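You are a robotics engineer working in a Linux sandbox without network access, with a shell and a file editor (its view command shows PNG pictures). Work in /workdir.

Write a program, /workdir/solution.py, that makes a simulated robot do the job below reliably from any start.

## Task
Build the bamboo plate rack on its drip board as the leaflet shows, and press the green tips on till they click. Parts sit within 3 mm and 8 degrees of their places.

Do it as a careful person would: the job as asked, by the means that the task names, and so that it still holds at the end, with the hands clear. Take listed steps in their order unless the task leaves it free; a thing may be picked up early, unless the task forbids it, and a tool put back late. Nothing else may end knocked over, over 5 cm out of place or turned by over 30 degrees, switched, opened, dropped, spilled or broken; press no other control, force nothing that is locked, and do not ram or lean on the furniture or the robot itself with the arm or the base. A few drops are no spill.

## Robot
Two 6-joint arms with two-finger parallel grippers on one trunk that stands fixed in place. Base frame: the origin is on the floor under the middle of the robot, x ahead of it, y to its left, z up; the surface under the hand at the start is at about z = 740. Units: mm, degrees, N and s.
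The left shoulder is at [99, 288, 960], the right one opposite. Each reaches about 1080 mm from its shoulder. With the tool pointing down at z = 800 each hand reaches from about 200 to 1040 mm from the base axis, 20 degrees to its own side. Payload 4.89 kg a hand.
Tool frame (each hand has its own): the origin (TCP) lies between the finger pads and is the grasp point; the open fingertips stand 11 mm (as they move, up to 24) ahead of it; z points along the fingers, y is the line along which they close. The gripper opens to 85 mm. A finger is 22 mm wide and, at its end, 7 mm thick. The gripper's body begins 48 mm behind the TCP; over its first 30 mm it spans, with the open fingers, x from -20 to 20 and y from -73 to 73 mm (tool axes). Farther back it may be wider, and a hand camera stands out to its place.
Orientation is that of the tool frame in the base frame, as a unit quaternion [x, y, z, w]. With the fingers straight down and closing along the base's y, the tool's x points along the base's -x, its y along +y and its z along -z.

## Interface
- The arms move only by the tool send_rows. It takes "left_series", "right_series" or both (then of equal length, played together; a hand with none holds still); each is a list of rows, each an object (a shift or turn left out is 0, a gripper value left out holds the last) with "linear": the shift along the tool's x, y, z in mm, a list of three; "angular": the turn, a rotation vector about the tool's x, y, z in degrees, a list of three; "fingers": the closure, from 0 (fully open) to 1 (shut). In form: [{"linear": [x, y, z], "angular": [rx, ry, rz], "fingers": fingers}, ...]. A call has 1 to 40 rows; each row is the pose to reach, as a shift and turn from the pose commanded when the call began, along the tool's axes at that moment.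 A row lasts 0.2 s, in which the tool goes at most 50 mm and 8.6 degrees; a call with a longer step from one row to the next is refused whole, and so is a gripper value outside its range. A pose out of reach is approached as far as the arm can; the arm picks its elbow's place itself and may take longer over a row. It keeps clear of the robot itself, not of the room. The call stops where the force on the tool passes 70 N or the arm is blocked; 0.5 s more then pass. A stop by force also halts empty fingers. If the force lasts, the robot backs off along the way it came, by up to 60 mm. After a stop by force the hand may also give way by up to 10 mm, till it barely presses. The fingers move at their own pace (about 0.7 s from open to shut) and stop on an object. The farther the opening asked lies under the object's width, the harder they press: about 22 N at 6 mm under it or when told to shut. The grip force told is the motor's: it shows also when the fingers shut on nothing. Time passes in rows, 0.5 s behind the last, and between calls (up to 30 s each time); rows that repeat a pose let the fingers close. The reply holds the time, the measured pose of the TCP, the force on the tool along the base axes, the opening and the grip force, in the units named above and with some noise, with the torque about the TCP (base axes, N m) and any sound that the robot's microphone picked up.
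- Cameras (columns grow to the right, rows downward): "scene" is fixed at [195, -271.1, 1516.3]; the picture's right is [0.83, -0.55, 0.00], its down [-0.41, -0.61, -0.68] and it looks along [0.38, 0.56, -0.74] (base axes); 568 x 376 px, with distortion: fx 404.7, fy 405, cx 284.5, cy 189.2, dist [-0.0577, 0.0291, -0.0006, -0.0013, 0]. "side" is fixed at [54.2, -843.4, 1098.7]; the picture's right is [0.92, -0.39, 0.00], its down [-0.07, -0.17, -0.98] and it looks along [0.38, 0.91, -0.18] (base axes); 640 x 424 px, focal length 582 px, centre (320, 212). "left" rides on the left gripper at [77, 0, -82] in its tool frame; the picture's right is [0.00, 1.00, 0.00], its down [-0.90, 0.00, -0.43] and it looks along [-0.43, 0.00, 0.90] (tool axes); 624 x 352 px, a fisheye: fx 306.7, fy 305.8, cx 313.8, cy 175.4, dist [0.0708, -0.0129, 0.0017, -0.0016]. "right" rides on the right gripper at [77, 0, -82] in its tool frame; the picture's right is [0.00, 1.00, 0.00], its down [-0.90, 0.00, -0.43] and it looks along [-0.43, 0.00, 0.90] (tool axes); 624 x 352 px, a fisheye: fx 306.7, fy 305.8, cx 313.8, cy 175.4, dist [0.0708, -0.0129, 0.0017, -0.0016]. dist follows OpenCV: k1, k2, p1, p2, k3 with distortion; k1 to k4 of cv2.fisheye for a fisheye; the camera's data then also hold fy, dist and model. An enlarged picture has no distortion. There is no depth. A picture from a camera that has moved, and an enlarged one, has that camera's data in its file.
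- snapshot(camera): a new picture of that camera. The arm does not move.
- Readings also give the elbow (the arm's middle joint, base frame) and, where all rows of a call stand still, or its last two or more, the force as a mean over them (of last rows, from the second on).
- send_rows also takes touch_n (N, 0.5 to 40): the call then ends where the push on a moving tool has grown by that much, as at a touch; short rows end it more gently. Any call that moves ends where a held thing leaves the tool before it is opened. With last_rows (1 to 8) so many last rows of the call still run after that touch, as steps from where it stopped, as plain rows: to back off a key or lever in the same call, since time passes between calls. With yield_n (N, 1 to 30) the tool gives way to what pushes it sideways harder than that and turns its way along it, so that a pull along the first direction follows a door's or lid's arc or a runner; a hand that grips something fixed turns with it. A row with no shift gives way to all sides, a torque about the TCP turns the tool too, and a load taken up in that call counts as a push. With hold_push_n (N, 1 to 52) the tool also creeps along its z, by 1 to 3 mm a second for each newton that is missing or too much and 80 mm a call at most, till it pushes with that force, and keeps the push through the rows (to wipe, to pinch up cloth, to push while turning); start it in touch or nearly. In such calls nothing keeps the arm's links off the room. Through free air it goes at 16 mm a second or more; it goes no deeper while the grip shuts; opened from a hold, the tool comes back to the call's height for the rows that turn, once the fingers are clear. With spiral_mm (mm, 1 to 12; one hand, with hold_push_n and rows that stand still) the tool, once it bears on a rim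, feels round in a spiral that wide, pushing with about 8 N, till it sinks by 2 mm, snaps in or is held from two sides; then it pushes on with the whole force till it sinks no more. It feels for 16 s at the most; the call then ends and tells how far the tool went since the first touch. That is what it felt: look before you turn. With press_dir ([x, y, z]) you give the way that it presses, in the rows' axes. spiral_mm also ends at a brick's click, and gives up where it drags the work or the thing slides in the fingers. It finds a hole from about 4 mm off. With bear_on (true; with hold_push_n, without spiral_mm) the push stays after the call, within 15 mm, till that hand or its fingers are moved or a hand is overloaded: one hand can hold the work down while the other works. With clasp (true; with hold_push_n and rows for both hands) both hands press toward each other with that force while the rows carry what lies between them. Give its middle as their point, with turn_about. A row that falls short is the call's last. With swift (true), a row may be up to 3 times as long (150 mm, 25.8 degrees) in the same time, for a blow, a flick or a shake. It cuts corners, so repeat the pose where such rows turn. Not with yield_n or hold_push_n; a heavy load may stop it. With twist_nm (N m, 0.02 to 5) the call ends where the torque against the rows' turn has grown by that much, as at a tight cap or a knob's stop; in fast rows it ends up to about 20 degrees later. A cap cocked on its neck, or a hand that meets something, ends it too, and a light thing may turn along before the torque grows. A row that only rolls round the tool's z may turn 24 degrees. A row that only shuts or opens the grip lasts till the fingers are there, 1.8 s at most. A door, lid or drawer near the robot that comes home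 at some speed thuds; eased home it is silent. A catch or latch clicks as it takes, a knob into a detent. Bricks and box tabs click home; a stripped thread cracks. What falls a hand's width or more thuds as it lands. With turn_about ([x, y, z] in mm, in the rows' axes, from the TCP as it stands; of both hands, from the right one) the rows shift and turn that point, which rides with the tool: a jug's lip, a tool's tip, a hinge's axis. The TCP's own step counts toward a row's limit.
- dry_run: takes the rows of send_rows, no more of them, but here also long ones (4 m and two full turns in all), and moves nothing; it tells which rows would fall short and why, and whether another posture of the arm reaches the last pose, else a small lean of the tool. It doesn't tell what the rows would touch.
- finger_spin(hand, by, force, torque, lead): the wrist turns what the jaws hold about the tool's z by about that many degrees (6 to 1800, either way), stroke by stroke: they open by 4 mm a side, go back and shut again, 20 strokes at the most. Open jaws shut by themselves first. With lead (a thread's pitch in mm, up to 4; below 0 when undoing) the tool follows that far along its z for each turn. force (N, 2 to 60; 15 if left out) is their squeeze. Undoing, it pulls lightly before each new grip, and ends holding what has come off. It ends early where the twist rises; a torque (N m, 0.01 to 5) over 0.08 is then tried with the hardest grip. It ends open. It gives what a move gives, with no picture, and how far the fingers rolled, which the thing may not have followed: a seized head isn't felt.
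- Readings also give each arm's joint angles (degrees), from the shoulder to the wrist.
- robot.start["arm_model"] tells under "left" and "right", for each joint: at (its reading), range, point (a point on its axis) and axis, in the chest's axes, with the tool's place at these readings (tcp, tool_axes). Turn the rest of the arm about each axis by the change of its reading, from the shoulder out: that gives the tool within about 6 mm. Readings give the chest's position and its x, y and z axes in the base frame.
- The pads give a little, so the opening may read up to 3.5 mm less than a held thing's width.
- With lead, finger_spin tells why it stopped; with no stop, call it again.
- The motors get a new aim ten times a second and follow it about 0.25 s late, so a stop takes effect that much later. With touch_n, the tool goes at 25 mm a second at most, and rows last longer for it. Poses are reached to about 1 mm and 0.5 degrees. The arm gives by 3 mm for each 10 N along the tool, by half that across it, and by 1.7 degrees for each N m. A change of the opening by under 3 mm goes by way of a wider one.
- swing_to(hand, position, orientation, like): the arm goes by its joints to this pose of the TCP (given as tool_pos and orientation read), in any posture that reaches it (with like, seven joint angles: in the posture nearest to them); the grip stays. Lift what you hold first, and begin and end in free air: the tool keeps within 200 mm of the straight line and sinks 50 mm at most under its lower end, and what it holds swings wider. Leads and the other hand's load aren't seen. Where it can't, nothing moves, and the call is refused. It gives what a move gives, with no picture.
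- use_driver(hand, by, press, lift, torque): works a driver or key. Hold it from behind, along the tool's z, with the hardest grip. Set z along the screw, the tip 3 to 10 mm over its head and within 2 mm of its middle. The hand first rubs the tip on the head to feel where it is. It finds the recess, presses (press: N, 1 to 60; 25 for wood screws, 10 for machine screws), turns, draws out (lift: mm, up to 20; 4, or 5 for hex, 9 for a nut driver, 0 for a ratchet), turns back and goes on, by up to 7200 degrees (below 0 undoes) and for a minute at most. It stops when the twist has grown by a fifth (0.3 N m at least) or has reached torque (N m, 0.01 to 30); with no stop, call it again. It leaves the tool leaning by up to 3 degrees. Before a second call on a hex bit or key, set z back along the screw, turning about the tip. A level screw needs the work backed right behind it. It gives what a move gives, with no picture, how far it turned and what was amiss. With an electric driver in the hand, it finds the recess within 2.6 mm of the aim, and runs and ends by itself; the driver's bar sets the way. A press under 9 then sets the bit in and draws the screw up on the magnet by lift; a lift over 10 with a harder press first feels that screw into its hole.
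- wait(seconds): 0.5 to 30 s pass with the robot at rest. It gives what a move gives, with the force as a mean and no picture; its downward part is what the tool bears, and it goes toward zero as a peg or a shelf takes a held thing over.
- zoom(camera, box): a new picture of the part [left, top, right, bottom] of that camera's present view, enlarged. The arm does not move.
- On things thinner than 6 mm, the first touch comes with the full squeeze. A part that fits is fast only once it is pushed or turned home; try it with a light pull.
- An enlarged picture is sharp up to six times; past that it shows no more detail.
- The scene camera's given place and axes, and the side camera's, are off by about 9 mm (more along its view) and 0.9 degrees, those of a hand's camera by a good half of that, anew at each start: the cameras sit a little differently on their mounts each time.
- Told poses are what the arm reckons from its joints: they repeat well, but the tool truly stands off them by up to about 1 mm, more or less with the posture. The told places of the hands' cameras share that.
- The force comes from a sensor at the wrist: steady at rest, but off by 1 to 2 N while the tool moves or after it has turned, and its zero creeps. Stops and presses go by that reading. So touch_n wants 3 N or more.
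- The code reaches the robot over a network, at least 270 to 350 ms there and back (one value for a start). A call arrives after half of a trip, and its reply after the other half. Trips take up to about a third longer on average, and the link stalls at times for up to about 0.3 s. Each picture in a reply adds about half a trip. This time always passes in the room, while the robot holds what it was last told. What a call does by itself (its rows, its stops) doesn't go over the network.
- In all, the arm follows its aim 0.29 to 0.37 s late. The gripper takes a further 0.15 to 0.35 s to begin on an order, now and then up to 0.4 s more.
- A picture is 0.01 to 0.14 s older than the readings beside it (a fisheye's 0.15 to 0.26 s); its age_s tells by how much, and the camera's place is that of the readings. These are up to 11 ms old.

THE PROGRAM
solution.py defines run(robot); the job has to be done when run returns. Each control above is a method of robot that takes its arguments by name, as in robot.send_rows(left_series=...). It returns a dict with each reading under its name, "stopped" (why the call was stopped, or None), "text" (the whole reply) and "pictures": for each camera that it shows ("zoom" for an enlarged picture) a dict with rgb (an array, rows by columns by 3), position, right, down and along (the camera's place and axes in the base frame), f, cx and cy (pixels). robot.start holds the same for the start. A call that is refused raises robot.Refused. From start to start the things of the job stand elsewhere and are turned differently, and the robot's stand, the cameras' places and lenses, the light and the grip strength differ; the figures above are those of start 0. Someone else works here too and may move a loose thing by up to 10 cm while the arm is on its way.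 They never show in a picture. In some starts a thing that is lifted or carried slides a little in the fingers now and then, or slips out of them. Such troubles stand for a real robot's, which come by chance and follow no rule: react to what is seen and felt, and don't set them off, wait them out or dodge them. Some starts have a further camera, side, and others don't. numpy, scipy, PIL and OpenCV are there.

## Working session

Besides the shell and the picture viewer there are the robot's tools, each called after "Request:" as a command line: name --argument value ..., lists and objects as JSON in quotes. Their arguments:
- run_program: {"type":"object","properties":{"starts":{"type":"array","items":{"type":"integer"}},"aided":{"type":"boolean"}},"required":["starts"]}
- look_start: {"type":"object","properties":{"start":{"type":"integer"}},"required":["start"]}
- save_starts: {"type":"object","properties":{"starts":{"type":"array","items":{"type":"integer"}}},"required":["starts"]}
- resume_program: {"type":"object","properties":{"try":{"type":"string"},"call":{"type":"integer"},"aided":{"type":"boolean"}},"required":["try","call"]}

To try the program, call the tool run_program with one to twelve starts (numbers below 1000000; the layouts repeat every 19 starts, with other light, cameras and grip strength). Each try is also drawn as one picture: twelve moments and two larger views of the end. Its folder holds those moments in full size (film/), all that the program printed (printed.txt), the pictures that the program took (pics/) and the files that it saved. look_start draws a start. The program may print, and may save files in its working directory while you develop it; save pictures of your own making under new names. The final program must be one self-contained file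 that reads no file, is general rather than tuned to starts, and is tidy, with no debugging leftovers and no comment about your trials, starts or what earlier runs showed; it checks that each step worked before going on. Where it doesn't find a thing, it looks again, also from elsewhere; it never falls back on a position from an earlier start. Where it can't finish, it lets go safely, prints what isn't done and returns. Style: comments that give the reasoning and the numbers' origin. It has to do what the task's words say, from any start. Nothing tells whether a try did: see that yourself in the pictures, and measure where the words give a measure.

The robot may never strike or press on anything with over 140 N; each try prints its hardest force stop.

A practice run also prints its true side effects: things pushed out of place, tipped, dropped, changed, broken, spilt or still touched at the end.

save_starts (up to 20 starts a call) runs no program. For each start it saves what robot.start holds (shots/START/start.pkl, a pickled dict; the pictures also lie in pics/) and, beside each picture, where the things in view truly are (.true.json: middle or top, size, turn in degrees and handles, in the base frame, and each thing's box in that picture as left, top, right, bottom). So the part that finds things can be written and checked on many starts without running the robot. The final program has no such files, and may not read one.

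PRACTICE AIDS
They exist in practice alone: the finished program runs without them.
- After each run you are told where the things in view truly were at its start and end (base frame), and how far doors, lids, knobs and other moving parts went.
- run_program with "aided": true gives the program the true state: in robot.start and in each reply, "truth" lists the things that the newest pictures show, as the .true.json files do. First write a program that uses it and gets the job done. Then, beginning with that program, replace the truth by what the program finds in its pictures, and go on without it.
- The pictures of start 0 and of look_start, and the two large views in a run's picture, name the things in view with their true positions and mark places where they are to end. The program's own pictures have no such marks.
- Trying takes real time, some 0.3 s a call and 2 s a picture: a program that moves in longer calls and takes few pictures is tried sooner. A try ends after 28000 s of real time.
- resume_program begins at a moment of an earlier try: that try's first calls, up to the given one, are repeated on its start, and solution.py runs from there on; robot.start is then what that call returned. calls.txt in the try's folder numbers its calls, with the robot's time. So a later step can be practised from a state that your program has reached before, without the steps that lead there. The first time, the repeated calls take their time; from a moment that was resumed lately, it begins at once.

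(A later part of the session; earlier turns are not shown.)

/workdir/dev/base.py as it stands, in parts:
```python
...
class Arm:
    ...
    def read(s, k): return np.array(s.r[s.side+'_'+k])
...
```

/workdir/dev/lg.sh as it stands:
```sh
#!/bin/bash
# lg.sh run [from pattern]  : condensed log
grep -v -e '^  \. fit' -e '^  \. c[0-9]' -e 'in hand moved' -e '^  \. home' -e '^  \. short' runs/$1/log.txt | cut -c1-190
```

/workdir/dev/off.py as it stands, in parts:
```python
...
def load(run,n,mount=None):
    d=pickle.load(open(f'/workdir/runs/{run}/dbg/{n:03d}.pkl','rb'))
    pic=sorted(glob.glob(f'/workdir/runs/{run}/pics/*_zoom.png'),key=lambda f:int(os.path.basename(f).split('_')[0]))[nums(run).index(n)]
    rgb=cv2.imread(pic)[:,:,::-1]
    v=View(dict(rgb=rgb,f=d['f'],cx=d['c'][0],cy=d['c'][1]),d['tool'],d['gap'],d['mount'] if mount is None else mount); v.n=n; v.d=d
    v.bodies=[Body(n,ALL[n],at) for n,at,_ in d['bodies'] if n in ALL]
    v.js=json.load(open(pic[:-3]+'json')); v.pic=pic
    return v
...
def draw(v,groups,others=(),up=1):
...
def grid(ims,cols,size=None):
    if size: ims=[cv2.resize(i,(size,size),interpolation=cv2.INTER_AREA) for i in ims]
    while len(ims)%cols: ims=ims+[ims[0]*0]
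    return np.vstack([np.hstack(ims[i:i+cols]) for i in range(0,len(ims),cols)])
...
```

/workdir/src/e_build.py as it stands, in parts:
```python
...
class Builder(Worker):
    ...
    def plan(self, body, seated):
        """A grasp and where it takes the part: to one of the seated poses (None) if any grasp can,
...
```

Request:
run_program --starts '[172,173,175,177,179,181,183,185,187,188]' --aided true

```text
start 172: the program ran to its end; ended at 864 s after 242 calls; force stops 0; side effects: none; picture: runs/021_start172/film.png
truly, at the start (base frame, mm): drip board middle [743.0, 241.0, 750.0], turned -87.0 degrees; cross bar middle [759.0, 463.0, 750.0], turned 105.0 degrees; long rail middle [711.0, -67.0, 751.0], turned 172.0 degrees; cross bar middle [406.0, 407.0, 750.0], turned 171.0 degrees; long rail middle [602.0, 209.0, 751.0], turned -93.0 degrees; short peg middle [587.0, 38.0, 790.0], turned -92.0 degrees; short peg middle [586.0, -6.0, 790.0], turned -92.0 degrees; short peg middle [631.0, 36.0, 790.0], turned -92.0 degrees; short peg middle [630.0, -8.0, 790.0], turned -92.0 degrees; short peg middle [675.0, 35.0, 790.0], turned -92.0 degrees; short peg middle [674.0, -9.0, 790.0], turned -92.0 degrees; tall peg middle [719.0, 33.0, 808.0], turned -92.0 degrees; tall peg middle [718.0, -11.0, 808.0], turned -92.0 degrees; tall peg middle [763.0, 31.0, 808.0], turned -92.0 degrees; tall peg middle [762.0, -12.0, 808.0], turned -92.0 degrees; spoon pot middle [517.0, 341.0, 783.0], turned 177.0 degrees
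truly, at the end (base frame, mm): drip board middle [743.0, 241.0, 750.0], turned -87.0 degrees; cross bar middle [745.0, 201.0, 761.0], turned -177.0 degrees; long rail middle [711.0, -67.0, 751.0], turned 172.0 degrees; cross bar middle [738.0, 353.0, 761.0], turned -178.0 degrees; long rail middle [784.0, 278.0, 762.0], turned -87.0 degrees; short peg middle [587.0, 38.0, 790.0], turned -92.0 degrees; short peg middle [586.0, -6.0, 790.0], turned -92.0 degrees; short peg middle [631.0, 36.0, 790.0], turned -92.0 degrees; short peg middle [630.0, -8.0, 790.0], turned -92.0 degrees; short peg middle [675.0, 35.0, 790.0], turned -92.0 degrees; short peg middle [674.0, -9.0, 790.0], turned -92.0 degrees; tall peg middle [719.0, 33.0, 808.0], turned -92.0 degrees; tall peg middle [718.0, -11.0, 808.0], turned -92.0 degrees; tall peg middle [763.0, 31.0, 808.0], turned -92.0 degrees; tall peg middle [762.0, -12.0, 808.0], turned -92.0 degrees; spoon pot middle [517.0, 341.0, 783.0], turned 177.0 degrees
dropped cross bar
the cross bar is not where it was
dropped long rail
the long rail is out of the reach of the fingers
Stopped: a long rail could not be set in
 real 1536s cpu 492s

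start 173: the program ran to its end; ended at 548 s after 215 calls; force stops 0; side effects: none; picture: runs/021_start173/film.png
truly, at the start (base frame, mm): drip board middle [698.0, 232.0, 750.0], turned -90.0 degrees; cross bar middle [430.0, 476.0, 750.0], turned 15.0 degrees; long rail middle [575.0, 230.0, 751.0], turned -80.0 degrees; cross bar middle [729.0, 438.0, 750.0], turned 150.0 degrees; long rail middle [814.0, 150.0, 751.0], turned -86.0 degrees; short peg middle [592.0, 47.0, 790.0], turned -94.0 degrees; short peg middle [589.0, 3.0, 790.0], turned -94.0 degrees; short peg middle [636.0, 44.0, 790.0], turned -94.0 degrees; short peg middle [633.0, 0.0, 790.0], turned -94.0 degrees; short peg middle [680.0, 41.0, 790.0], turned -94.0 degrees; short peg middle [677.0, -3.0, 790.0], turned -94.0 degrees; tall peg middle [724.0, 38.0, 808.0], turned -94.0 degrees; tall peg middle [721.0, -6.0, 808.0], turned -94.0 degrees; tall peg middle [768.0, 35.0, 808.0], turned -94.0 degrees; tall peg middle [765.0, -9.0, 808.0], turned -94.0 degrees; spoon pot middle [607.0, 442.0, 783.0], turned 63.0 degrees
truly, at the end (base frame, mm): drip board middle [698.0, 232.0, 750.0], turned -90.0 degrees; cross bar middle [698.0, 344.0, 761.0], turned 0.0 degrees; long rail middle [656.0, 268.0, 762.0], turned -90.0 degrees; cross bar middle [698.0, 192.0, 761.0], turned 180.0 degrees; long rail middle [740.0, 268.0, 762.0], turned -90.0 degrees; short peg middle [592.0, 47.0, 790.0], turned -94.0 degrees; short peg middle [589.0, 3.0, 790.0], turned -94.0 degrees; short peg middle [636.0, 44.0, 790.0], turned -94.0 degrees; short peg middle [633.0, 0.0, 790.0], turned -94.0 degrees; short peg middle [680.0, 41.0, 790.0], turned -94.0 degrees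; short peg middle [677.0, -3.0, 790.0], turned -94.0 degrees; tall peg middle [724.0, 38.0, 808.0], turned -94.0 degrees; tall peg middle [721.0, -6.0, 808.0], turned -94.0 degrees; tall peg middle [768.0, 35.0, 808.0], turned -94.0 degrees; tall peg middle [765.0, -9.0, 808.0], turned -94.0 degrees; spoon pot middle [607.0, 442.0, 783.0], turned 63.0 degrees
dropped cross bar
dropped long rail
SKIPPED dev stop
Stopped: dev stop
 real 1045s cpu 226s

start 175: the program ran to its end; ended at 513 s after 211 calls; force stops 0; side effects: none; picture: runs/021_start175/film.png
truly, at the start (base frame, mm): drip board middle [777.0, 325.0, 750.0], turned -88.0 degrees; cross bar middle [804.0, 510.0, 750.0], turned -5.0 degrees; long rail middle [521.0, 332.0, 751.0], turned 22.0 degrees; cross bar middle [974.0, 576.0, 750.0], turned 177.0 degrees; long rail middle [543.0, 477.0, 751.0], turned -5.0 degrees; short peg middle [679.0, 154.0, 790.0], turned -90.0 degrees; short peg middle [679.0, 110.0, 790.0], turned -90.0 degrees; short peg middle [723.0, 155.0, 790.0], turned -90.0 degrees; short peg middle [723.0, 111.0, 790.0], turned -90.0 degrees; short peg middle [767.0, 155.0, 790.0], turned -90.0 degrees; short peg middle [767.0, 111.0, 790.0], turned -90.0 degrees; tall peg middle [811.0, 155.0, 808.0], turned -90.0 degrees; tall peg middle [811.0, 111.0, 808.0], turned -90.0 degrees; tall peg middle [855.0, 155.0, 808.0], turned -90.0 degrees; tall peg middle [855.0, 111.0, 808.0], turned -90.0 degrees; spoon pot middle [604.0, 568.0, 783.0], turned 128.0 degrees
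truly, at the end (base frame, mm): drip board middle [777.0, 325.0, 750.0], turned -88.0 degrees; cross bar middle [774.0, 437.0, 761.0], turned 2.0 degrees; long rail middle [735.0, 359.0, 762.0], turned 92.0 degrees; cross bar middle [779.0, 285.0, 761.0], turned -178.0 degrees; long rail middle [818.0, 363.0, 762.0], turned -88.0 degrees; short peg middle [679.0, 154.0, 790.0], turned -90.0 degrees; short peg middle [679.0, 110.0, 790.0], turned -90.0 degrees; short peg middle [723.0, 155.0, 790.0], turned -90.0 degrees; short peg middle [723.0, 111.0, 790.0], turned -90.0 degrees; short peg middle [767.0, 155.0, 790.0], turned -90.0 degrees; short peg middle [767.0, 111.0, 790.0], turned -90.0 degrees; tall peg middle [811.0, 155.0, 808.0], turned -90.0 degrees; tall peg middle [811.0, 111.0, 808.0], turned -90.0 degrees; tall peg middle [855.0, 155.0, 808.0], turned -90.0 degrees; tall peg middle [855.0, 111.0, 808.0], turned -90.0 degrees; spoon pot middle [604.0, 568.0, 783.0], turned 128.0 degrees
dropped cross bar
dropped long rail
the long rail is not where it was
SKIPPED dev stop
Stopped: dev stop
 real 1020s cpu 180s

start 177: the program ran to its end; ended at 452 s after 182 calls; force stops 0; side effects: none; picture: runs/021_start177/film.png
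truly, at the start (base frame, mm): drip board middle [713.0, 264.0, 750.0], turned -89.0 degrees; cross bar middle [707.0, 437.0, 750.0], turned 7.0 degrees; long rail middle [559.0, 306.0, 751.0], turned -90.0 degrees; cross bar middle [915.0, 499.0, 750.0], turned 143.0 degrees; long rail middle [477.0, 372.0, 751.0], turned 101.0 degrees; short peg middle [638.0, 82.0, 790.0], turned -103.0 degrees; short peg middle [628.0, 39.0, 790.0], turned -103.0 degrees; short peg middle [680.0, 72.0, 790.0], turned -103.0 degrees; short peg middle [670.0, 29.0, 790.0], turned -103.0 degrees; short peg middle [723.0, 62.0, 790.0], turned -103.0 degrees; short peg middle [713.0, 19.0, 790.0], turned -103.0 degrees; tall peg middle [766.0, 52.0, 808.0], turned -103.0 degrees; tall peg middle [756.0, 9.0, 808.0], turned -103.0 degrees; tall peg middle [809.0, 42.0, 808.0], turned -103.0 degrees; tall peg middle [799.0, -1.0, 808.0], turned -103.0 degrees; spoon pot middle [618.0, 524.0, 783.0], turned 43.0 degrees
truly, at the end (base frame, mm): drip board middle [713.0, 264.0, 750.0], turned -89.0 degrees; cross bar middle [711.0, 376.0, 761.0], turned 1.0 degrees; long rail middle [671.0, 299.0, 762.0], turned -89.0 degrees; cross bar middle [714.0, 224.0, 761.0], turned -179.0 degrees; long rail middle [755.0, 301.0, 762.0], turned 91.0 degrees; short peg middle [638.0, 82.0, 790.0], turned -103.0 degrees; short peg middle [628.0, 39.0, 790.0], turned -103.0 degrees; short peg middle [680.0, 72.0, 790.0], turned -103.0 degrees; short peg middle [670.0, 29.0, 790.0], turned -103.0 degrees; short peg middle [723.0, 62.0, 790.0], turned -103.0 degrees; short peg middle [713.0, 19.0, 790.0], turned -103.0 degrees; tall peg middle [766.0, 52.0, 808.0], turned -103.0 degrees; tall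 peg middle [756.0, 9.0, 808.0], turned -103.0 degrees; tall peg middle [809.0, 42.0, 808.0], turned -103.0 degrees; tall peg middle [799.0, -1.0, 808.0], turned -103.0 degrees; spoon pot middle [618.0, 524.0, 783.0], turned 43.0 degrees
the cross bar is not where it was
dropped cross bar
dropped long rail
SKIPPED dev stop
Stopped: dev stop
 real 975s cpu 173s

start 179: the program ran to its end; ended at 349 s after 150 calls; force stops 0; side effects: none; picture: runs/021_start179/film.png
truly, at the start (base frame, mm): drip board middle [670.0, 280.0, 750.0], turned -90.0 degrees; cross bar middle [705.0, 487.0, 750.0], turned -173.0 degrees; long rail middle [421.0, 283.0, 751.0], turned -47.0 degrees; cross bar middle [448.0, 519.0, 750.0], turned 159.0 degrees; long rail middle [533.0, 340.0, 751.0], turned -98.0 degrees; short peg middle [602.0, 102.0, 790.0], turned -91.0 degrees; short peg middle [601.0, 58.0, 790.0], turned -91.0 degrees; short peg middle [646.0, 101.0, 790.0], turned -91.0 degrees; short peg middle [645.0, 57.0, 790.0], turned -91.0 degrees; short peg middle [690.0, 100.0, 790.0], turned -91.0 degrees; short peg middle [689.0, 56.0, 790.0], turned -91.0 degrees; tall peg middle [734.0, 99.0, 808.0], turned -91.0 degrees; tall peg middle [733.0, 55.0, 808.0], turned -91.0 degrees; tall peg middle [778.0, 98.0, 808.0], turned -91.0 degrees; tall peg middle [777.0, 54.0, 808.0], turned -91.0 degrees; spoon pot middle [450.0, 431.0, 783.0], turned 38.0 degrees
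truly, at the end (base frame, mm): drip board middle [670.0, 280.0, 750.0], turned -90.0 degrees; cross bar middle [670.0, 240.0, 761.0], turned -180.0 degrees; long rail middle [712.0, 316.0, 762.0], turned -90.0 degrees; cross bar middle [670.0, 392.0, 761.0], turned -180.0 degrees; long rail middle [628.0, 316.0, 762.0], turned -90.0 degrees; short peg middle [602.0, 102.0, 790.0], turned -91.0 degrees; short peg middle [601.0, 58.0, 790.0], turned -91.0 degrees; short peg middle [646.0, 101.0, 790.0], turned -91.0 degrees; short peg middle [645.0, 57.0, 790.0], turned -91.0 degrees; short peg middle [690.0, 100.0, 790.0], turned -91.0 degrees; short peg middle [689.0, 56.0, 790.0], turned -91.0 degrees; tall peg middle [734.0, 99.0, 808.0], turned -91.0 degrees; tall peg middle [733.0, 55.0, 808.0], turned -91.0 degrees; tall peg middle [778.0, 98.0, 808.0], turned -91.0 degrees; tall peg middle [777.0, 54.0, 808.0], turned -91.0 degrees; spoon pot middle [450.0, 431.0, 783.0], turned 38.0 degrees
stopped in row 1 (left hand): the held thing left the tool
SKIPPED dev stop
Stopped: dev stop
 real 667s cpu 84s

start 181: the program ran to its end; ended at 492 s after 129 calls; force stops 0; side effects: none; picture: runs/021_start181/film.png
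truly, at the start (base frame, mm): drip board middle [754.0, 209.0, 750.0], turned -90.0 degrees; cross bar middle [650.0, 385.0, 750.0], turned -90.0 degrees; long rail middle [495.0, 153.0, 751.0], turned -105.0 degrees; cross bar middle [786.0, 459.0, 750.0], turned 172.0 degrees; long rail middle [557.0, 271.0, 751.0], turned -89.0 degrees; short peg middle [669.0, 17.0, 790.0], turned -101.0 degrees; short peg middle [660.0, -26.0, 790.0], turned -101.0 degrees; short peg middle [712.0, 8.0, 790.0], turned -101.0 degrees; short peg middle [703.0, -35.0, 790.0], turned -101.0 degrees; short peg middle [755.0, 0.0, 790.0], turned -101.0 degrees; short peg middle [747.0, -43.0, 790.0], turned -101.0 degrees; tall peg middle [798.0, -9.0, 808.0], turned -101.0 degrees; tall peg middle [790.0, -52.0, 808.0], turned -101.0 degrees; tall peg middle [841.0, -17.0, 808.0], turned -101.0 degrees; tall peg middle [833.0, -60.0, 808.0], turned -101.0 degrees; spoon pot middle [462.0, 316.0, 783.0], turned -79.0 degrees
truly, at the end (base frame, mm): drip board middle [754.0, 209.0, 750.0], turned -90.0 degrees; cross bar middle [753.0, 321.0, 761.0], turned -180.0 degrees; long rail middle [495.0, 153.0, 751.0], turned -105.0 degrees; cross bar middle [776.0, 369.0, 749.0], turned 175.0 degrees; long rail middle [557.0, 271.0, 751.0], turned -89.0 degrees; short peg middle [669.0, 17.0, 790.0], turned -101.0 degrees; short peg middle [660.0, -26.0, 790.0], turned -101.0 degrees; short peg middle [712.0, 8.0, 790.0], turned -101.0 degrees; short peg middle [703.0, -35.0, 790.0], turned -101.0 degrees; short peg middle [755.0, 0.0, 790.0], turned -101.0 degrees; short peg middle [747.0, -43.0, 790.0], turned -101.0 degrees; tall peg middle [798.0, -9.0, 808.0], turned -101.0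 degrees; tall peg middle [790.0, -52.0, 808.0], turned -101.0 degrees; tall peg middle [841.0, -17.0, 808.0], turned -101.0 degrees; tall peg middle [833.0, -60.0, 808.0], turned -101.0 degrees; spoon pot middle [462.0, 316.0, 783.0], turned -79.0 degrees
dropped cross bar
the cross bar is out of the reach of the fingers
Stopped: a cross bar could not be set in
 real 1087s cpu 317s

start 183: the program ran to its end; ended at 741 s after 321 calls; force stops 0; side effects: none; picture: runs/021_start183/film.png
truly, at the start (base frame, mm): drip board middle [661.0, 366.0, 750.0], turned 88.0 degrees; cross bar middle [792.0, 259.0, 750.0], turned -84.0 degrees; long rail middle [529.0, 385.0, 751.0], turned -103.0 degrees; cross bar middle [644.0, 615.0, 750.0], turned 168.0 degrees; long rail middle [372.0, 468.0, 751.0], turned 100.0 degrees; short peg middle [577.0, 137.0, 790.0], turned -90.0 degrees; short peg middle [577.0, 93.0, 790.0], turned -90.0 degrees; short peg middle [621.0, 137.0, 790.0], turned -90.0 degrees; short peg middle [621.0, 93.0, 790.0], turned -90.0 degrees; short peg middle [665.0, 137.0, 790.0], turned -90.0 degrees; short peg middle [665.0, 93.0, 790.0], turned -90.0 degrees; tall peg middle [709.0, 137.0, 808.0], turned -90.0 degrees; tall peg middle [709.0, 93.0, 808.0], turned -90.0 degrees; tall peg middle [753.0, 137.0, 808.0], turned -90.0 degrees; tall peg middle [753.0, 93.0, 808.0], turned -90.0 degrees; spoon pot middle [468.0, 602.0, 783.0], turned 106.0 degrees
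truly, at the end (base frame, mm): drip board middle [661.0, 366.0, 750.0], turned 88.0 degrees; cross bar middle [657.0, 254.0, 761.0], turned -3.0 degrees; long rail middle [702.0, 328.0, 762.0], turned -92.0 degrees; cross bar middle [663.0, 406.0, 761.0], turned 177.0 degrees; long rail middle [618.0, 332.0, 762.0], turned -92.0 degrees; short peg middle [577.0, 137.0, 790.0], turned -90.0 degrees; short peg middle [577.0, 93.0, 790.0], turned -90.0 degrees; short peg middle [621.0, 137.0, 790.0], turned -90.0 degrees; short peg middle [621.0, 93.0, 790.0], turned -90.0 degrees; short peg middle [665.0, 137.0, 790.0], turned -90.0 degrees; short peg middle [665.0, 93.0, 790.0], turned -90.0 degrees; tall peg middle [709.0, 137.0, 808.0], turned -90.0 degrees; tall peg middle [709.0, 93.0, 808.0], turned -90.0 degrees; tall peg middle [753.0, 137.0, 808.0], turned -90.0 degrees; tall peg middle [753.0, 93.0, 808.0], turned -90.0 degrees; spoon pot middle [468.0, 602.0, 783.0], turned 106.0 degrees
dropped cross bar
dropped long rail
the long rail is not where it was
the long rail did not go home
SKIPPED dev stop
Stopped: dev stop
 real 1403s cpu 216s

start 185: the program ran to its end; ended at 775 s after 284 calls; force stops 0; side effects: none; picture: runs/021_start185/film.png
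truly, at the start (base frame, mm): drip board middle [695.0, 274.0, 750.0], turned -91.0 degrees; cross bar middle [742.0, 451.0, 750.0], turned 9.0 degrees; long rail middle [436.0, 172.0, 751.0], turned -177.0 degrees; cross bar middle [746.0, 526.0, 750.0], turned -180.0 degrees; long rail middle [477.0, 377.0, 751.0], turned 16.0 degrees; short peg middle [590.0, 88.0, 790.0], turned -87.0 degrees; short peg middle [593.0, 44.0, 790.0], turned -87.0 degrees; short peg middle [634.0, 90.0, 790.0], turned -87.0 degrees; short peg middle [637.0, 46.0, 790.0], turned -87.0 degrees; short peg middle [678.0, 92.0, 790.0], turned -87.0 degrees; short peg middle [681.0, 48.0, 790.0], turned -87.0 degrees; tall peg middle [722.0, 95.0, 808.0], turned -87.0 degrees; tall peg middle [724.0, 51.0, 808.0], turned -87.0 degrees; tall peg middle [766.0, 97.0, 808.0], turned -87.0 degrees; tall peg middle [768.0, 53.0, 808.0], turned -87.0 degrees; spoon pot middle [529.0, 484.0, 783.0], turned 116.0 degrees
truly, at the end (base frame, mm): drip board middle [695.0, 274.0, 750.0], turned -91.0 degrees; cross bar middle [696.0, 386.0, 761.0], turned -1.0 degrees; long rail middle [653.0, 311.0, 762.0], turned -91.0 degrees; cross bar middle [694.0, 234.0, 761.0], turned 179.0 degrees; long rail middle [737.0, 310.0, 762.0], turned 89.0 degrees; short peg middle [590.0, 88.0, 790.0], turned -87.0 degrees; short peg middle [593.0, 44.0, 790.0], turned -87.0 degrees; short peg middle [634.0, 90.0, 790.0], turned -87.0 degrees; short peg middle [637.0, 46.0, 790.0], turned -87.0 degrees; short peg middle [678.0, 92.0, 790.0], turned -87.0 degrees; short peg middle [681.0, 48.0, 790.0], turned -87.0 degrees; tall peg middle [722.0, 95.0, 808.0], turned -87.0 degrees; tall peg middle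 [724.0, 51.0, 808.0], turned -87.0 degrees; tall peg middle [766.0, 97.0, 808.0], turned -87.0 degrees; tall peg middle [768.0, 53.0, 808.0], turned -87.0 degrees; spoon pot middle [529.0, 484.0, 783.0], turned 116.0 degrees
dropped cross bar
the cross bar is not where it was
dropped long rail
SKIPPED dev stop
Stopped: dev stop
 real 1392s cpu 352s

start 187: the program ran to its end; ended at 491 s after 212 calls; force stops 0; side effects: none; picture: runs/021_start187/film.png
truly, at the start (base frame, mm): drip board middle [752.0, 210.0, 750.0], turned -88.0 degrees; cross bar middle [742.0, 388.0, 750.0], turned -2.0 degrees; long rail middle [477.0, 269.0, 751.0], turned 42.0 degrees; cross bar middle [752.0, 452.0, 750.0], turned -16.0 degrees; long rail middle [632.0, 228.0, 751.0], turned -90.0 degrees; short peg middle [662.0, 23.0, 790.0], turned -92.0 degrees; short peg middle [660.0, -21.0, 790.0], turned -92.0 degrees; short peg middle [706.0, 22.0, 790.0], turned -92.0 degrees; short peg middle [704.0, -22.0, 790.0], turned -92.0 degrees; short peg middle [750.0, 20.0, 790.0], turned -92.0 degrees; short peg middle [748.0, -24.0, 790.0], turned -92.0 degrees; tall peg middle [794.0, 19.0, 808.0], turned -92.0 degrees; tall peg middle [792.0, -25.0, 808.0], turned -92.0 degrees; tall peg middle [838.0, 17.0, 808.0], turned -92.0 degrees; tall peg middle [836.0, -27.0, 808.0], turned -92.0 degrees; spoon pot middle [596.0, 402.0, 783.0], turned -118.0 degrees
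truly, at the end (base frame, mm): drip board middle [752.0, 210.0, 750.0], turned -88.0 degrees; cross bar middle [747.0, 322.0, 761.0], turned 3.0 degrees; long rail middle [708.0, 244.0, 762.0], turned 92.0 degrees; cross bar middle [753.0, 170.0, 761.0], turned 3.0 degrees; long rail middle [792.0, 248.0, 762.0], turned -87.0 degrees; short peg middle [662.0, 23.0, 790.0], turned -92.0 degrees; short peg middle [660.0, -21.0, 790.0], turned -92.0 degrees; short peg middle [706.0, 22.0, 790.0], turned -92.0 degrees; short peg middle [704.0, -22.0, 790.0], turned -92.0 degrees; short peg middle [750.0, 20.0, 790.0], turned -92.0 degrees; short peg middle [748.0, -24.0, 790.0], turned -92.0 degrees; tall peg middle [794.0, 19.0, 808.0], turned -92.0 degrees; tall peg middle [792.0, -25.0, 808.0], turned -92.0 degrees; tall peg middle [838.0, 17.0, 808.0], turned -92.0 degrees; tall peg middle [836.0, -27.0, 808.0], turned -92.0 degrees; spoon pot middle [596.0, 402.0, 783.0], turned -118.0 degrees
dropped cross bar
the cross bar did not go home
dropped cross bar
SKIPPED dev stop
Stopped: dev stop
 real 887s cpu 136s

start 188: the program ran to its end; ended at 324 s after 160 calls; force stops 0; side effects: none; picture: runs/021_start188/film.png
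truly, at the start (base frame, mm): drip board middle [701.0, 211.0, 750.0], turned -93.0 degrees; cross bar middle [681.0, 481.0, 750.0], turned -151.0 degrees; long rail middle [492.0, 322.0, 751.0], turned -95.0 degrees; cross bar middle [522.0, 482.0, 750.0], turned 25.0 degrees; long rail middle [560.0, 203.0, 751.0], turned -103.0 degrees; short peg middle [558.0, 31.0, 790.0], turned -93.0 degrees; short peg middle [556.0, -13.0, 790.0], turned -93.0 degrees; short peg middle [602.0, 29.0, 790.0], turned -93.0 degrees; short peg middle [600.0, -15.0, 790.0], turned -93.0 degrees; short peg middle [646.0, 27.0, 790.0], turned -93.0 degrees; short peg middle [644.0, -17.0, 790.0], turned -93.0 degrees; tall peg middle [690.0, 25.0, 808.0], turned -93.0 degrees; tall peg middle [688.0, -19.0, 808.0], turned -93.0 degrees; tall peg middle [734.0, 23.0, 808.0], turned -93.0 degrees; tall peg middle [732.0, -21.0, 808.0], turned -93.0 degrees; spoon pot middle [377.0, 182.0, 783.0], turned -67.0 degrees
truly, at the end (base frame, mm): drip board middle [701.0, 211.0, 750.0], turned -93.0 degrees; cross bar middle [699.0, 171.0, 761.0], turned 178.0 degrees; long rail middle [661.0, 248.0, 762.0], turned -93.0 degrees; cross bar middle [706.0, 323.0, 761.0], turned -2.0 degrees; long rail middle [745.0, 245.0, 762.0], turned -93.0 degrees; short peg middle [558.0, 31.0, 790.0], turned -93.0 degrees; short peg middle [556.0, -13.0, 790.0], turned -93.0 degrees; short peg middle [602.0, 29.0, 790.0], turned -93.0 degrees; short peg middle [600.0, -15.0, 790.0], turned -93.0 degrees; short peg middle [646.0, 27.0, 790.0], turned -93.0 degrees; short peg middle [644.0, -17.0, 790.0], turned -93.0 degrees; tall peg middle [690.0, 25.0, 808.0], turned -93.0 degrees; tall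 peg middle [688.0, -19.0, 808.0], turned -93.0 degrees; tall peg middle [734.0, 23.0, 808.0], turned -93.0 degrees; tall peg middle [732.0, -21.0, 808.0], turned -93.0 degrees; spoon pot middle [377.0, 182.0, 783.0], turned -67.0 degrees
SKIPPED dev stop
Stopped: dev stop
 real 524s cpu 38s
```

```bash
cd /workdir; cat > dev/f.sh <<'E'
#!/bin/bash
for r in "$@"; do echo "# $r"; dev/lg.sh $r | grep -v -e '^  . plan.*t0.0).*to seat' -e hunt -e '^== ' -e 'dev stop' -e 'Not set in' -e 'again: dropped' -e 'TRUTH new' | tail -n +5 | sed 's/Trying again: /!/; s/array//g; s/np.float64//; s/cross //g; s/long //g; s/^  . //; s/examine [a-z ]*\[[^]]*\]/ex/' | cut -c1-125 | awk '!s[$0]++'; done
E
chmod +x dev/f.sh; dev/f.sh 021_start172 021_start181 021_start175 021_start183 021_start185 021_start187 021_start173
```

```text
# 021_start172
DROP bar [403.91 389.86 781.19] call 64
ex call 79 bar(407.1,410.8,749.2|170.8 t89.9)
plan bar(407.1,410.8,749.2|170.8 t89.9) w65.4 cost 42 yaw 81 lean [30. -5.] at [  0.  -13.9  29.7] to bar(404.4,31.3,740.1|18
!the bar is not where it was
ex call 124 bar(708.9,472.0,740.6|100.5 t0.6)
plan bar(708.9,472.0,740.6|100.5 t0.6) w18 cost 9 yaw -79 lean [30.  5.] at [-6.8 -0.  28.7] to seat
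DROP rail [772.29 280.01 825.31] call 157
ex call 172 rail(794.3,279.3,759.2|92.5 t38.0)
plan rail(794.3,279.3,759.2|92.5 t38.0) w21 cost 70 yaw -88 lean [  1. -28.] at [-0.  -4.  32.5] to rail(569.5,151.2,740.1|80
ex call 220 rail(710.9,-65.9,740.9|171.8 t2.3)
plan NONE rail(710.9,-65.9,740.9|171.8 t2.3)
!the rail is out of the reach of the fingers
Stopped: a rail could not be set in
# 021_start181
DROP bar [712.19 324.95 794.5 ] call 47
ex call 62 bar(732.0,350.0,751.3|-47.6 t9.9)
plan bar(732.0,350.0,751.3|-47.6 t9.9) w18 cost 0 yaw 132 lean [-1.  1.] at [ 2.8  0.  26.2] to seat
DROP bar [774.62 346.98 826.72] call 88
ex call 103 bar(775.1,359.3,748.8|-4.8 t89.9)
plan NONE bar(775.1,359.3,748.8|-4.8 t89.9)
!the bar is out of the reach of the fingers
Stopped: a bar could not be set in
# 021_start175
plan bar(974.6,575.8,739.9|176.6 t0.0) w13.7 cost 59 yaw -93 lean [30. -2.] at [58.2  5.1 37.8] to bar(513.8,129.3,739.9|180.
DROP bar [817.03 477.7  902.2 ] call 77
ex call 93 bar(842.7,542.2,749.5|-175.1 t90.1)
plan bar(842.7,542.2,749.5|-175.1 t90.1) w65.4 cost 42 yaw 95 lean [30.  2.] at [  0.  -13.9  29.7] to bar(513.8,129.3,739.9|
DROP rail [635.87 418.69 813.37] call 136
ex call 151 rail(655.2,448.5,747.0|136.3 t5.3)
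plan rail(655.2,448.5,747.0|136.3 t5.3) w18 cost 0 yaw 137 lean [ 3. -3.] at [-1.1  0.  26.4] to seat
!the rail is not where it was
ex call 168 rail(571.8,446.8,740.1|-49.3 t0.1)
plan rail(571.8,446.8,740.1|-49.3 t0.1) w18 cost 0 yaw -49 lean [-0.  0.] at [ 0.   0.  26.4] to seat
# 021_start183
DROP bar [656.54 451.89 809.15] call 64
ex call 79 bar(658.1,455.1,760.4|-5.4 t0.2)
plan bar(658.1,455.1,760.4|-5.4 t0.2) w18 cost 3 yaw 175 lean [ -1. -10.] at [-3.1  0.  28. ] to seat
DROP rail [609.03 341.25 810.12] call 128
ex call 143 rail(547.2,364.4,750.4|-93.5 t94.7)
plan rail(547.2,364.4,750.4|-93.5 t94.7) w21 cost 79 yaw -92 lean [30. -7.] at [  2.9 -24.8   5.6] to rail(345.4,254.4,838.1|
!the rail is not where it was
ex call 160 rail(569.9,362.6,749.9|86.5 t90.1)
plan rail(569.9,362.6,749.9|86.5 t90.1) w21 cost 79 yaw 84 lean [-31.  -7.] at [  3.  -24.7  14.4] to rail(344.7,250.6,838.1|
plan rail(344.7,250.6,838.1|180.0 t90.0) w18 cost 17 yaw -0 lean [ 0. 52.] at [ 7.9  0.  28.1] to seat
!the rail did not go home
# 021_start185
DROP bar [696.81 255.61 818.24] call 74
ex call 89 bar(696.5,248.6,759.0|-7.8 t84.1)
plan bar(696.5,248.6,759.0|-7.8 t84.1) w65.4 cost 42 yaw -98 lean [-24.   3.] at [  0.  -13.9  29.7] to bar(494.1,275.3,739.7
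!the bar is not where it was
ex call 107 bar(696.5,249.3,757.6|-7.8 t81.5)
plan bar(696.5,249.3,757.6|-7.8 t81.5) w65.4 cost 42 yaw -98 lean [-21.   3.] at [  0.  -13.9  29.7] to bar(494.1,275.3,739.7
ex call 125 bar(696.4,248.6,758.9|-7.9 t84.0)
plan bar(696.4,248.6,758.9|-7.9 t84.0) w65.4 cost 42 yaw -98 lean [-24.   3.] at [  0.  -13.9  29.7] to bar(494.1,275.3,739.7
ex call 143 bar(696.6,248.7,758.4|-7.8 t83.6)
plan bar(696.6,248.7,758.4|-7.8 t83.6) w65.4 cost 42 yaw -98 lean [-23.   3.] at [  0.  -13.9  29.7] to bar(494.1,275.3,739.7
ex call 161 bar(696.5,248.9,758.6|-7.8 t83.5)
plan bar(696.5,248.9,758.6|-7.8 t83.5) w65.4 cost 42 yaw -98 lean [-23.   3.] at [  0.  -13.9  29.7] to bar(494.1,275.3,739.7
ex call 179 bar(696.6,249.0,758.2|-7.8 t83.6)
plan bar(696.6,249.0,758.2|-7.8 t83.6) w65.4 cost 42 yaw -98 lean [-23.   3.] at [  0.  -13.9  29.7] to bar(494.1,275.3,739.7
DROP rail [605.81 332.99 816.15] call 239
ex call 254 rail(571.5,301.2,746.1|70.5 t44.4)
plan rail(571.5,301.2,746.1|70.5 t44.4) w21 cost 80 yaw -110 lean [ 8. 23.] at [ 0.   7.8 31.4] to rail(494.1,275.3,739.7|80.
# 021_start187
DROP bar [748.04 320.75 794.76] call 56
ex call 71 bar(748.2,332.3,760.4|2.2 t90.2)
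plan bar(748.2,332.3,760.4|2.2 t90.2) w20.0 cost 39 yaw 2 lean [-1. 30.] at [  6.1 -19.7  10. ] to bar(420.8,35.4,805.1|-80.0
plan bar(420.8,35.4,805.1|-80.0 t90.0) w18 cost 9 yaw -80 lean [-59. -10.] at [ 6.8  0.  28.7] to seat
!the bar did not go home
DROP bar [751.61 449.73 792.15] call 135
ex call 150 bar(752.6,449.7,740.5|171.3 t0.2)
plan bar(752.6,449.7,740.5|171.3 t0.2) w65.4 cost 19 yaw -99 lean [30. -5.] at [ 0.   1.7 32. ] to seat
# 021_start173
DROP bar [658.13 340.37 877.51] call 48
ex call 63 bar(586.9,373.4,740.6|-159.2 t0.1)
plan bar(586.9,373.4,740.6|-159.2 t0.1) w18 cost 9 yaw 21 lean [  7. -19.] at [ 6.8  0.  28.7] to seat
DROP bar [732.09 199.67 825.02] call 93
ex call 108 bar(711.1,181.7,755.5|-3.7 t30.5)
plan bar(711.1,181.7,755.5|-3.7 t30.5) w65.4 cost 10 yaw -94 lean [30. -2.] at [ 0.  -0.  28.9] to seat
DROP rail [793.36 204.9  825.27] call 134
ex call 149 rail(808.3,159.2,741.3|93.1 t3.1)
plan rail(808.3,159.2,741.3|93.1 t3.1) w18 cost 0 yaw 93 lean [-0.  3.] at [ 0.1  0.  26.4] to seat
DROP rail [582.46 241.66 804.56] call 178
ex call 193 rail(583.4,241.7,740.7|100.6 t0.9)
plan rail(583.4,241.7,740.7|100.6 t0.9) w18 cost 0 yaw -79 lean [-0.  1.] at [ 0.  -0.  26.4] to seat
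```

```bash
cd /workdir && grep -h "survey" runs/021_start172/log.txt | cut -c1-100; grep -h "plan long rail(7.*,-6" runs/*/log.txt | sort | uniq -c | cut -c1-150; grep -B1 "not where" runs/021_start1{75,83,85}/log.txt | grep fit | cut -c10-120; export OMP_NUM_THREADS=1; python3 - <<'E'
exec(open('dev/off.py').read())
ims=[cv2.imread(f'runs/021_start{r}/dbg/{n:03d}.jpg') for r,n in ((185,92),(175,154),(183,146))]+[draw(load('021_start172',n),[]) for n in (214,217,220)]
cv2.imwrite('/tmp/b.png',grid(ims,3,440))
E
```

```text
  . survey ['long rail'] ['long rail(602.5,208.9,740.1|-93.6 t0.0)', 'cross bar(407.0,407.6,740.1|17
start175/log.txt-  . fit v154 long rail(652.1,452.5,747.0|136.1 t5.3) x1 agree 0.03 moved [0.25 0.04 0.  ] [-0.
start183/log.txt-  . fit v146 long rail(547.1,363.5,750.4|-93.6 t94.7) x1 agree 0.28 moved [-0.07  0.43 -0.  ] 
start185/log.txt-  . fit v93 cross bar(696.2,248.1,759.0|-7.7 t84.1) x1 agree 0.42 moved [0.27 0.12 0.  ] [ 0. 
start185/log.txt-  . fit v111 cross bar(696.1,247.9,757.6|-8.6 t81.5) x1 agree 0.43 moved [-0.23 -0.02 -0.  ] [
start185/log.txt-  . fit v129 cross bar(696.4,247.8,758.9|-7.7 t84.0) x1 agree 0.41 moved [-0.09 -0.15  0.  ] [
start185/log.txt-  . fit v147 cross bar(696.1,247.6,758.4|-7.7 t83.6) x1 agree 0.46 moved [ 0.22  0.19 -0.  ] [
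start185/log.txt-  . fit v165 cross bar(696.3,247.7,758.6|-7.9 t83.5) x1 agree 0.41 moved [-0.27  0.15 -0.  ] [[ WARN:0@0.510] global loadsave.cpp:275 findDecoder imread_('runs/021_start185/dbg/092.jpg'): can't open/read file: check file path/integrity
Traceback (most recent call last):
  File "<stdin>", line 3, in <module>
  File "<string>", line 26, in grid
cv2.error: OpenCV(4.12.0) /io/opencv/modules/imgproc/src/resize.cpp:4208: error: (-215:Assertion failed) !ssize.empty() in function 'resize'
```

View /tmp/b.png

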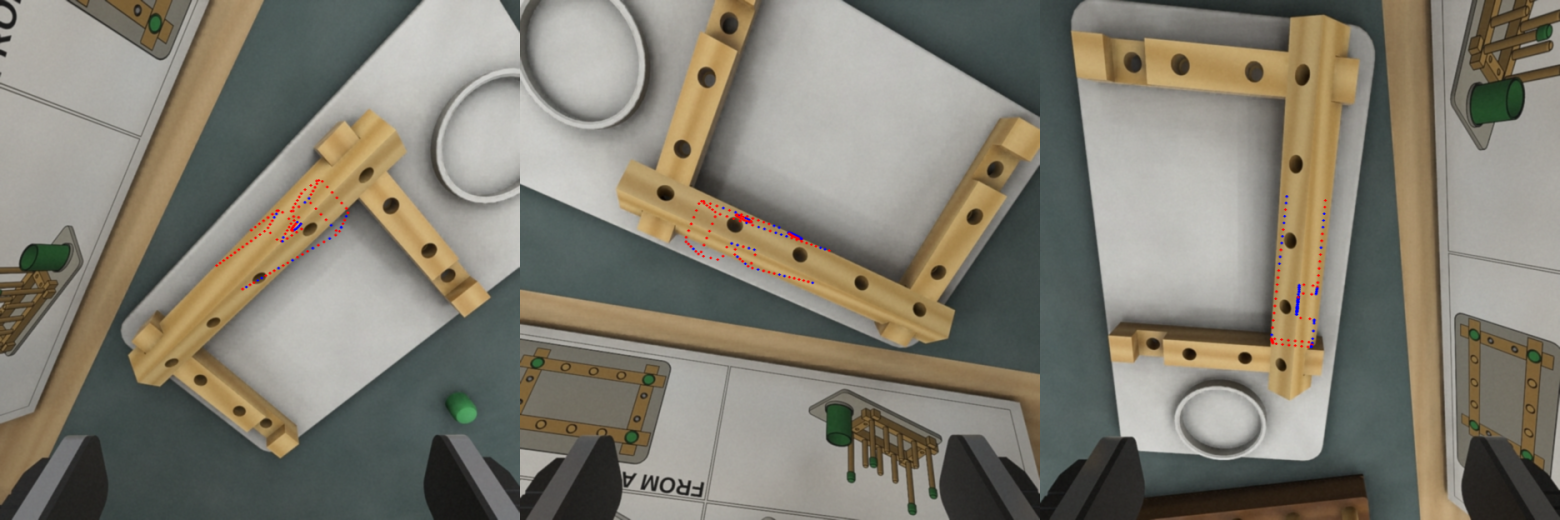

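```bash
cd /workdir && wc -l src/*.py && cat dev/build.sh && ls runs | tail -30
```

```text
  316 src/a_geom.py
  485 src/b_vision.py
  225 src/c_arm.py
  340 src/d_job.py
  605 src/e_build.py
 1971 total
#!/bin/bash
# build.sh [final] [extra files]
cd /workdir
if [ "$1" = final ]; then cat src/[a-z]_*.py > solution.py; else cat src/[a-z]_*.py dev/debug.py "$@" > solution.py; fi
python3 -m py_compile solution.py
017_start141
017_start143
019_start154
019_start155
019_start157
019_start160
019_start163
019_start165
019_start166
019_start167
019_start169
019_start170
020_start171
020_start174
020_start176
020_start178
020_start180
020_start184
020_start186
020_start188
021_start172
021_start173
021_start175
021_start177
021_start179
021_start181
021_start183
021_start185
021_start187
021_start188
```

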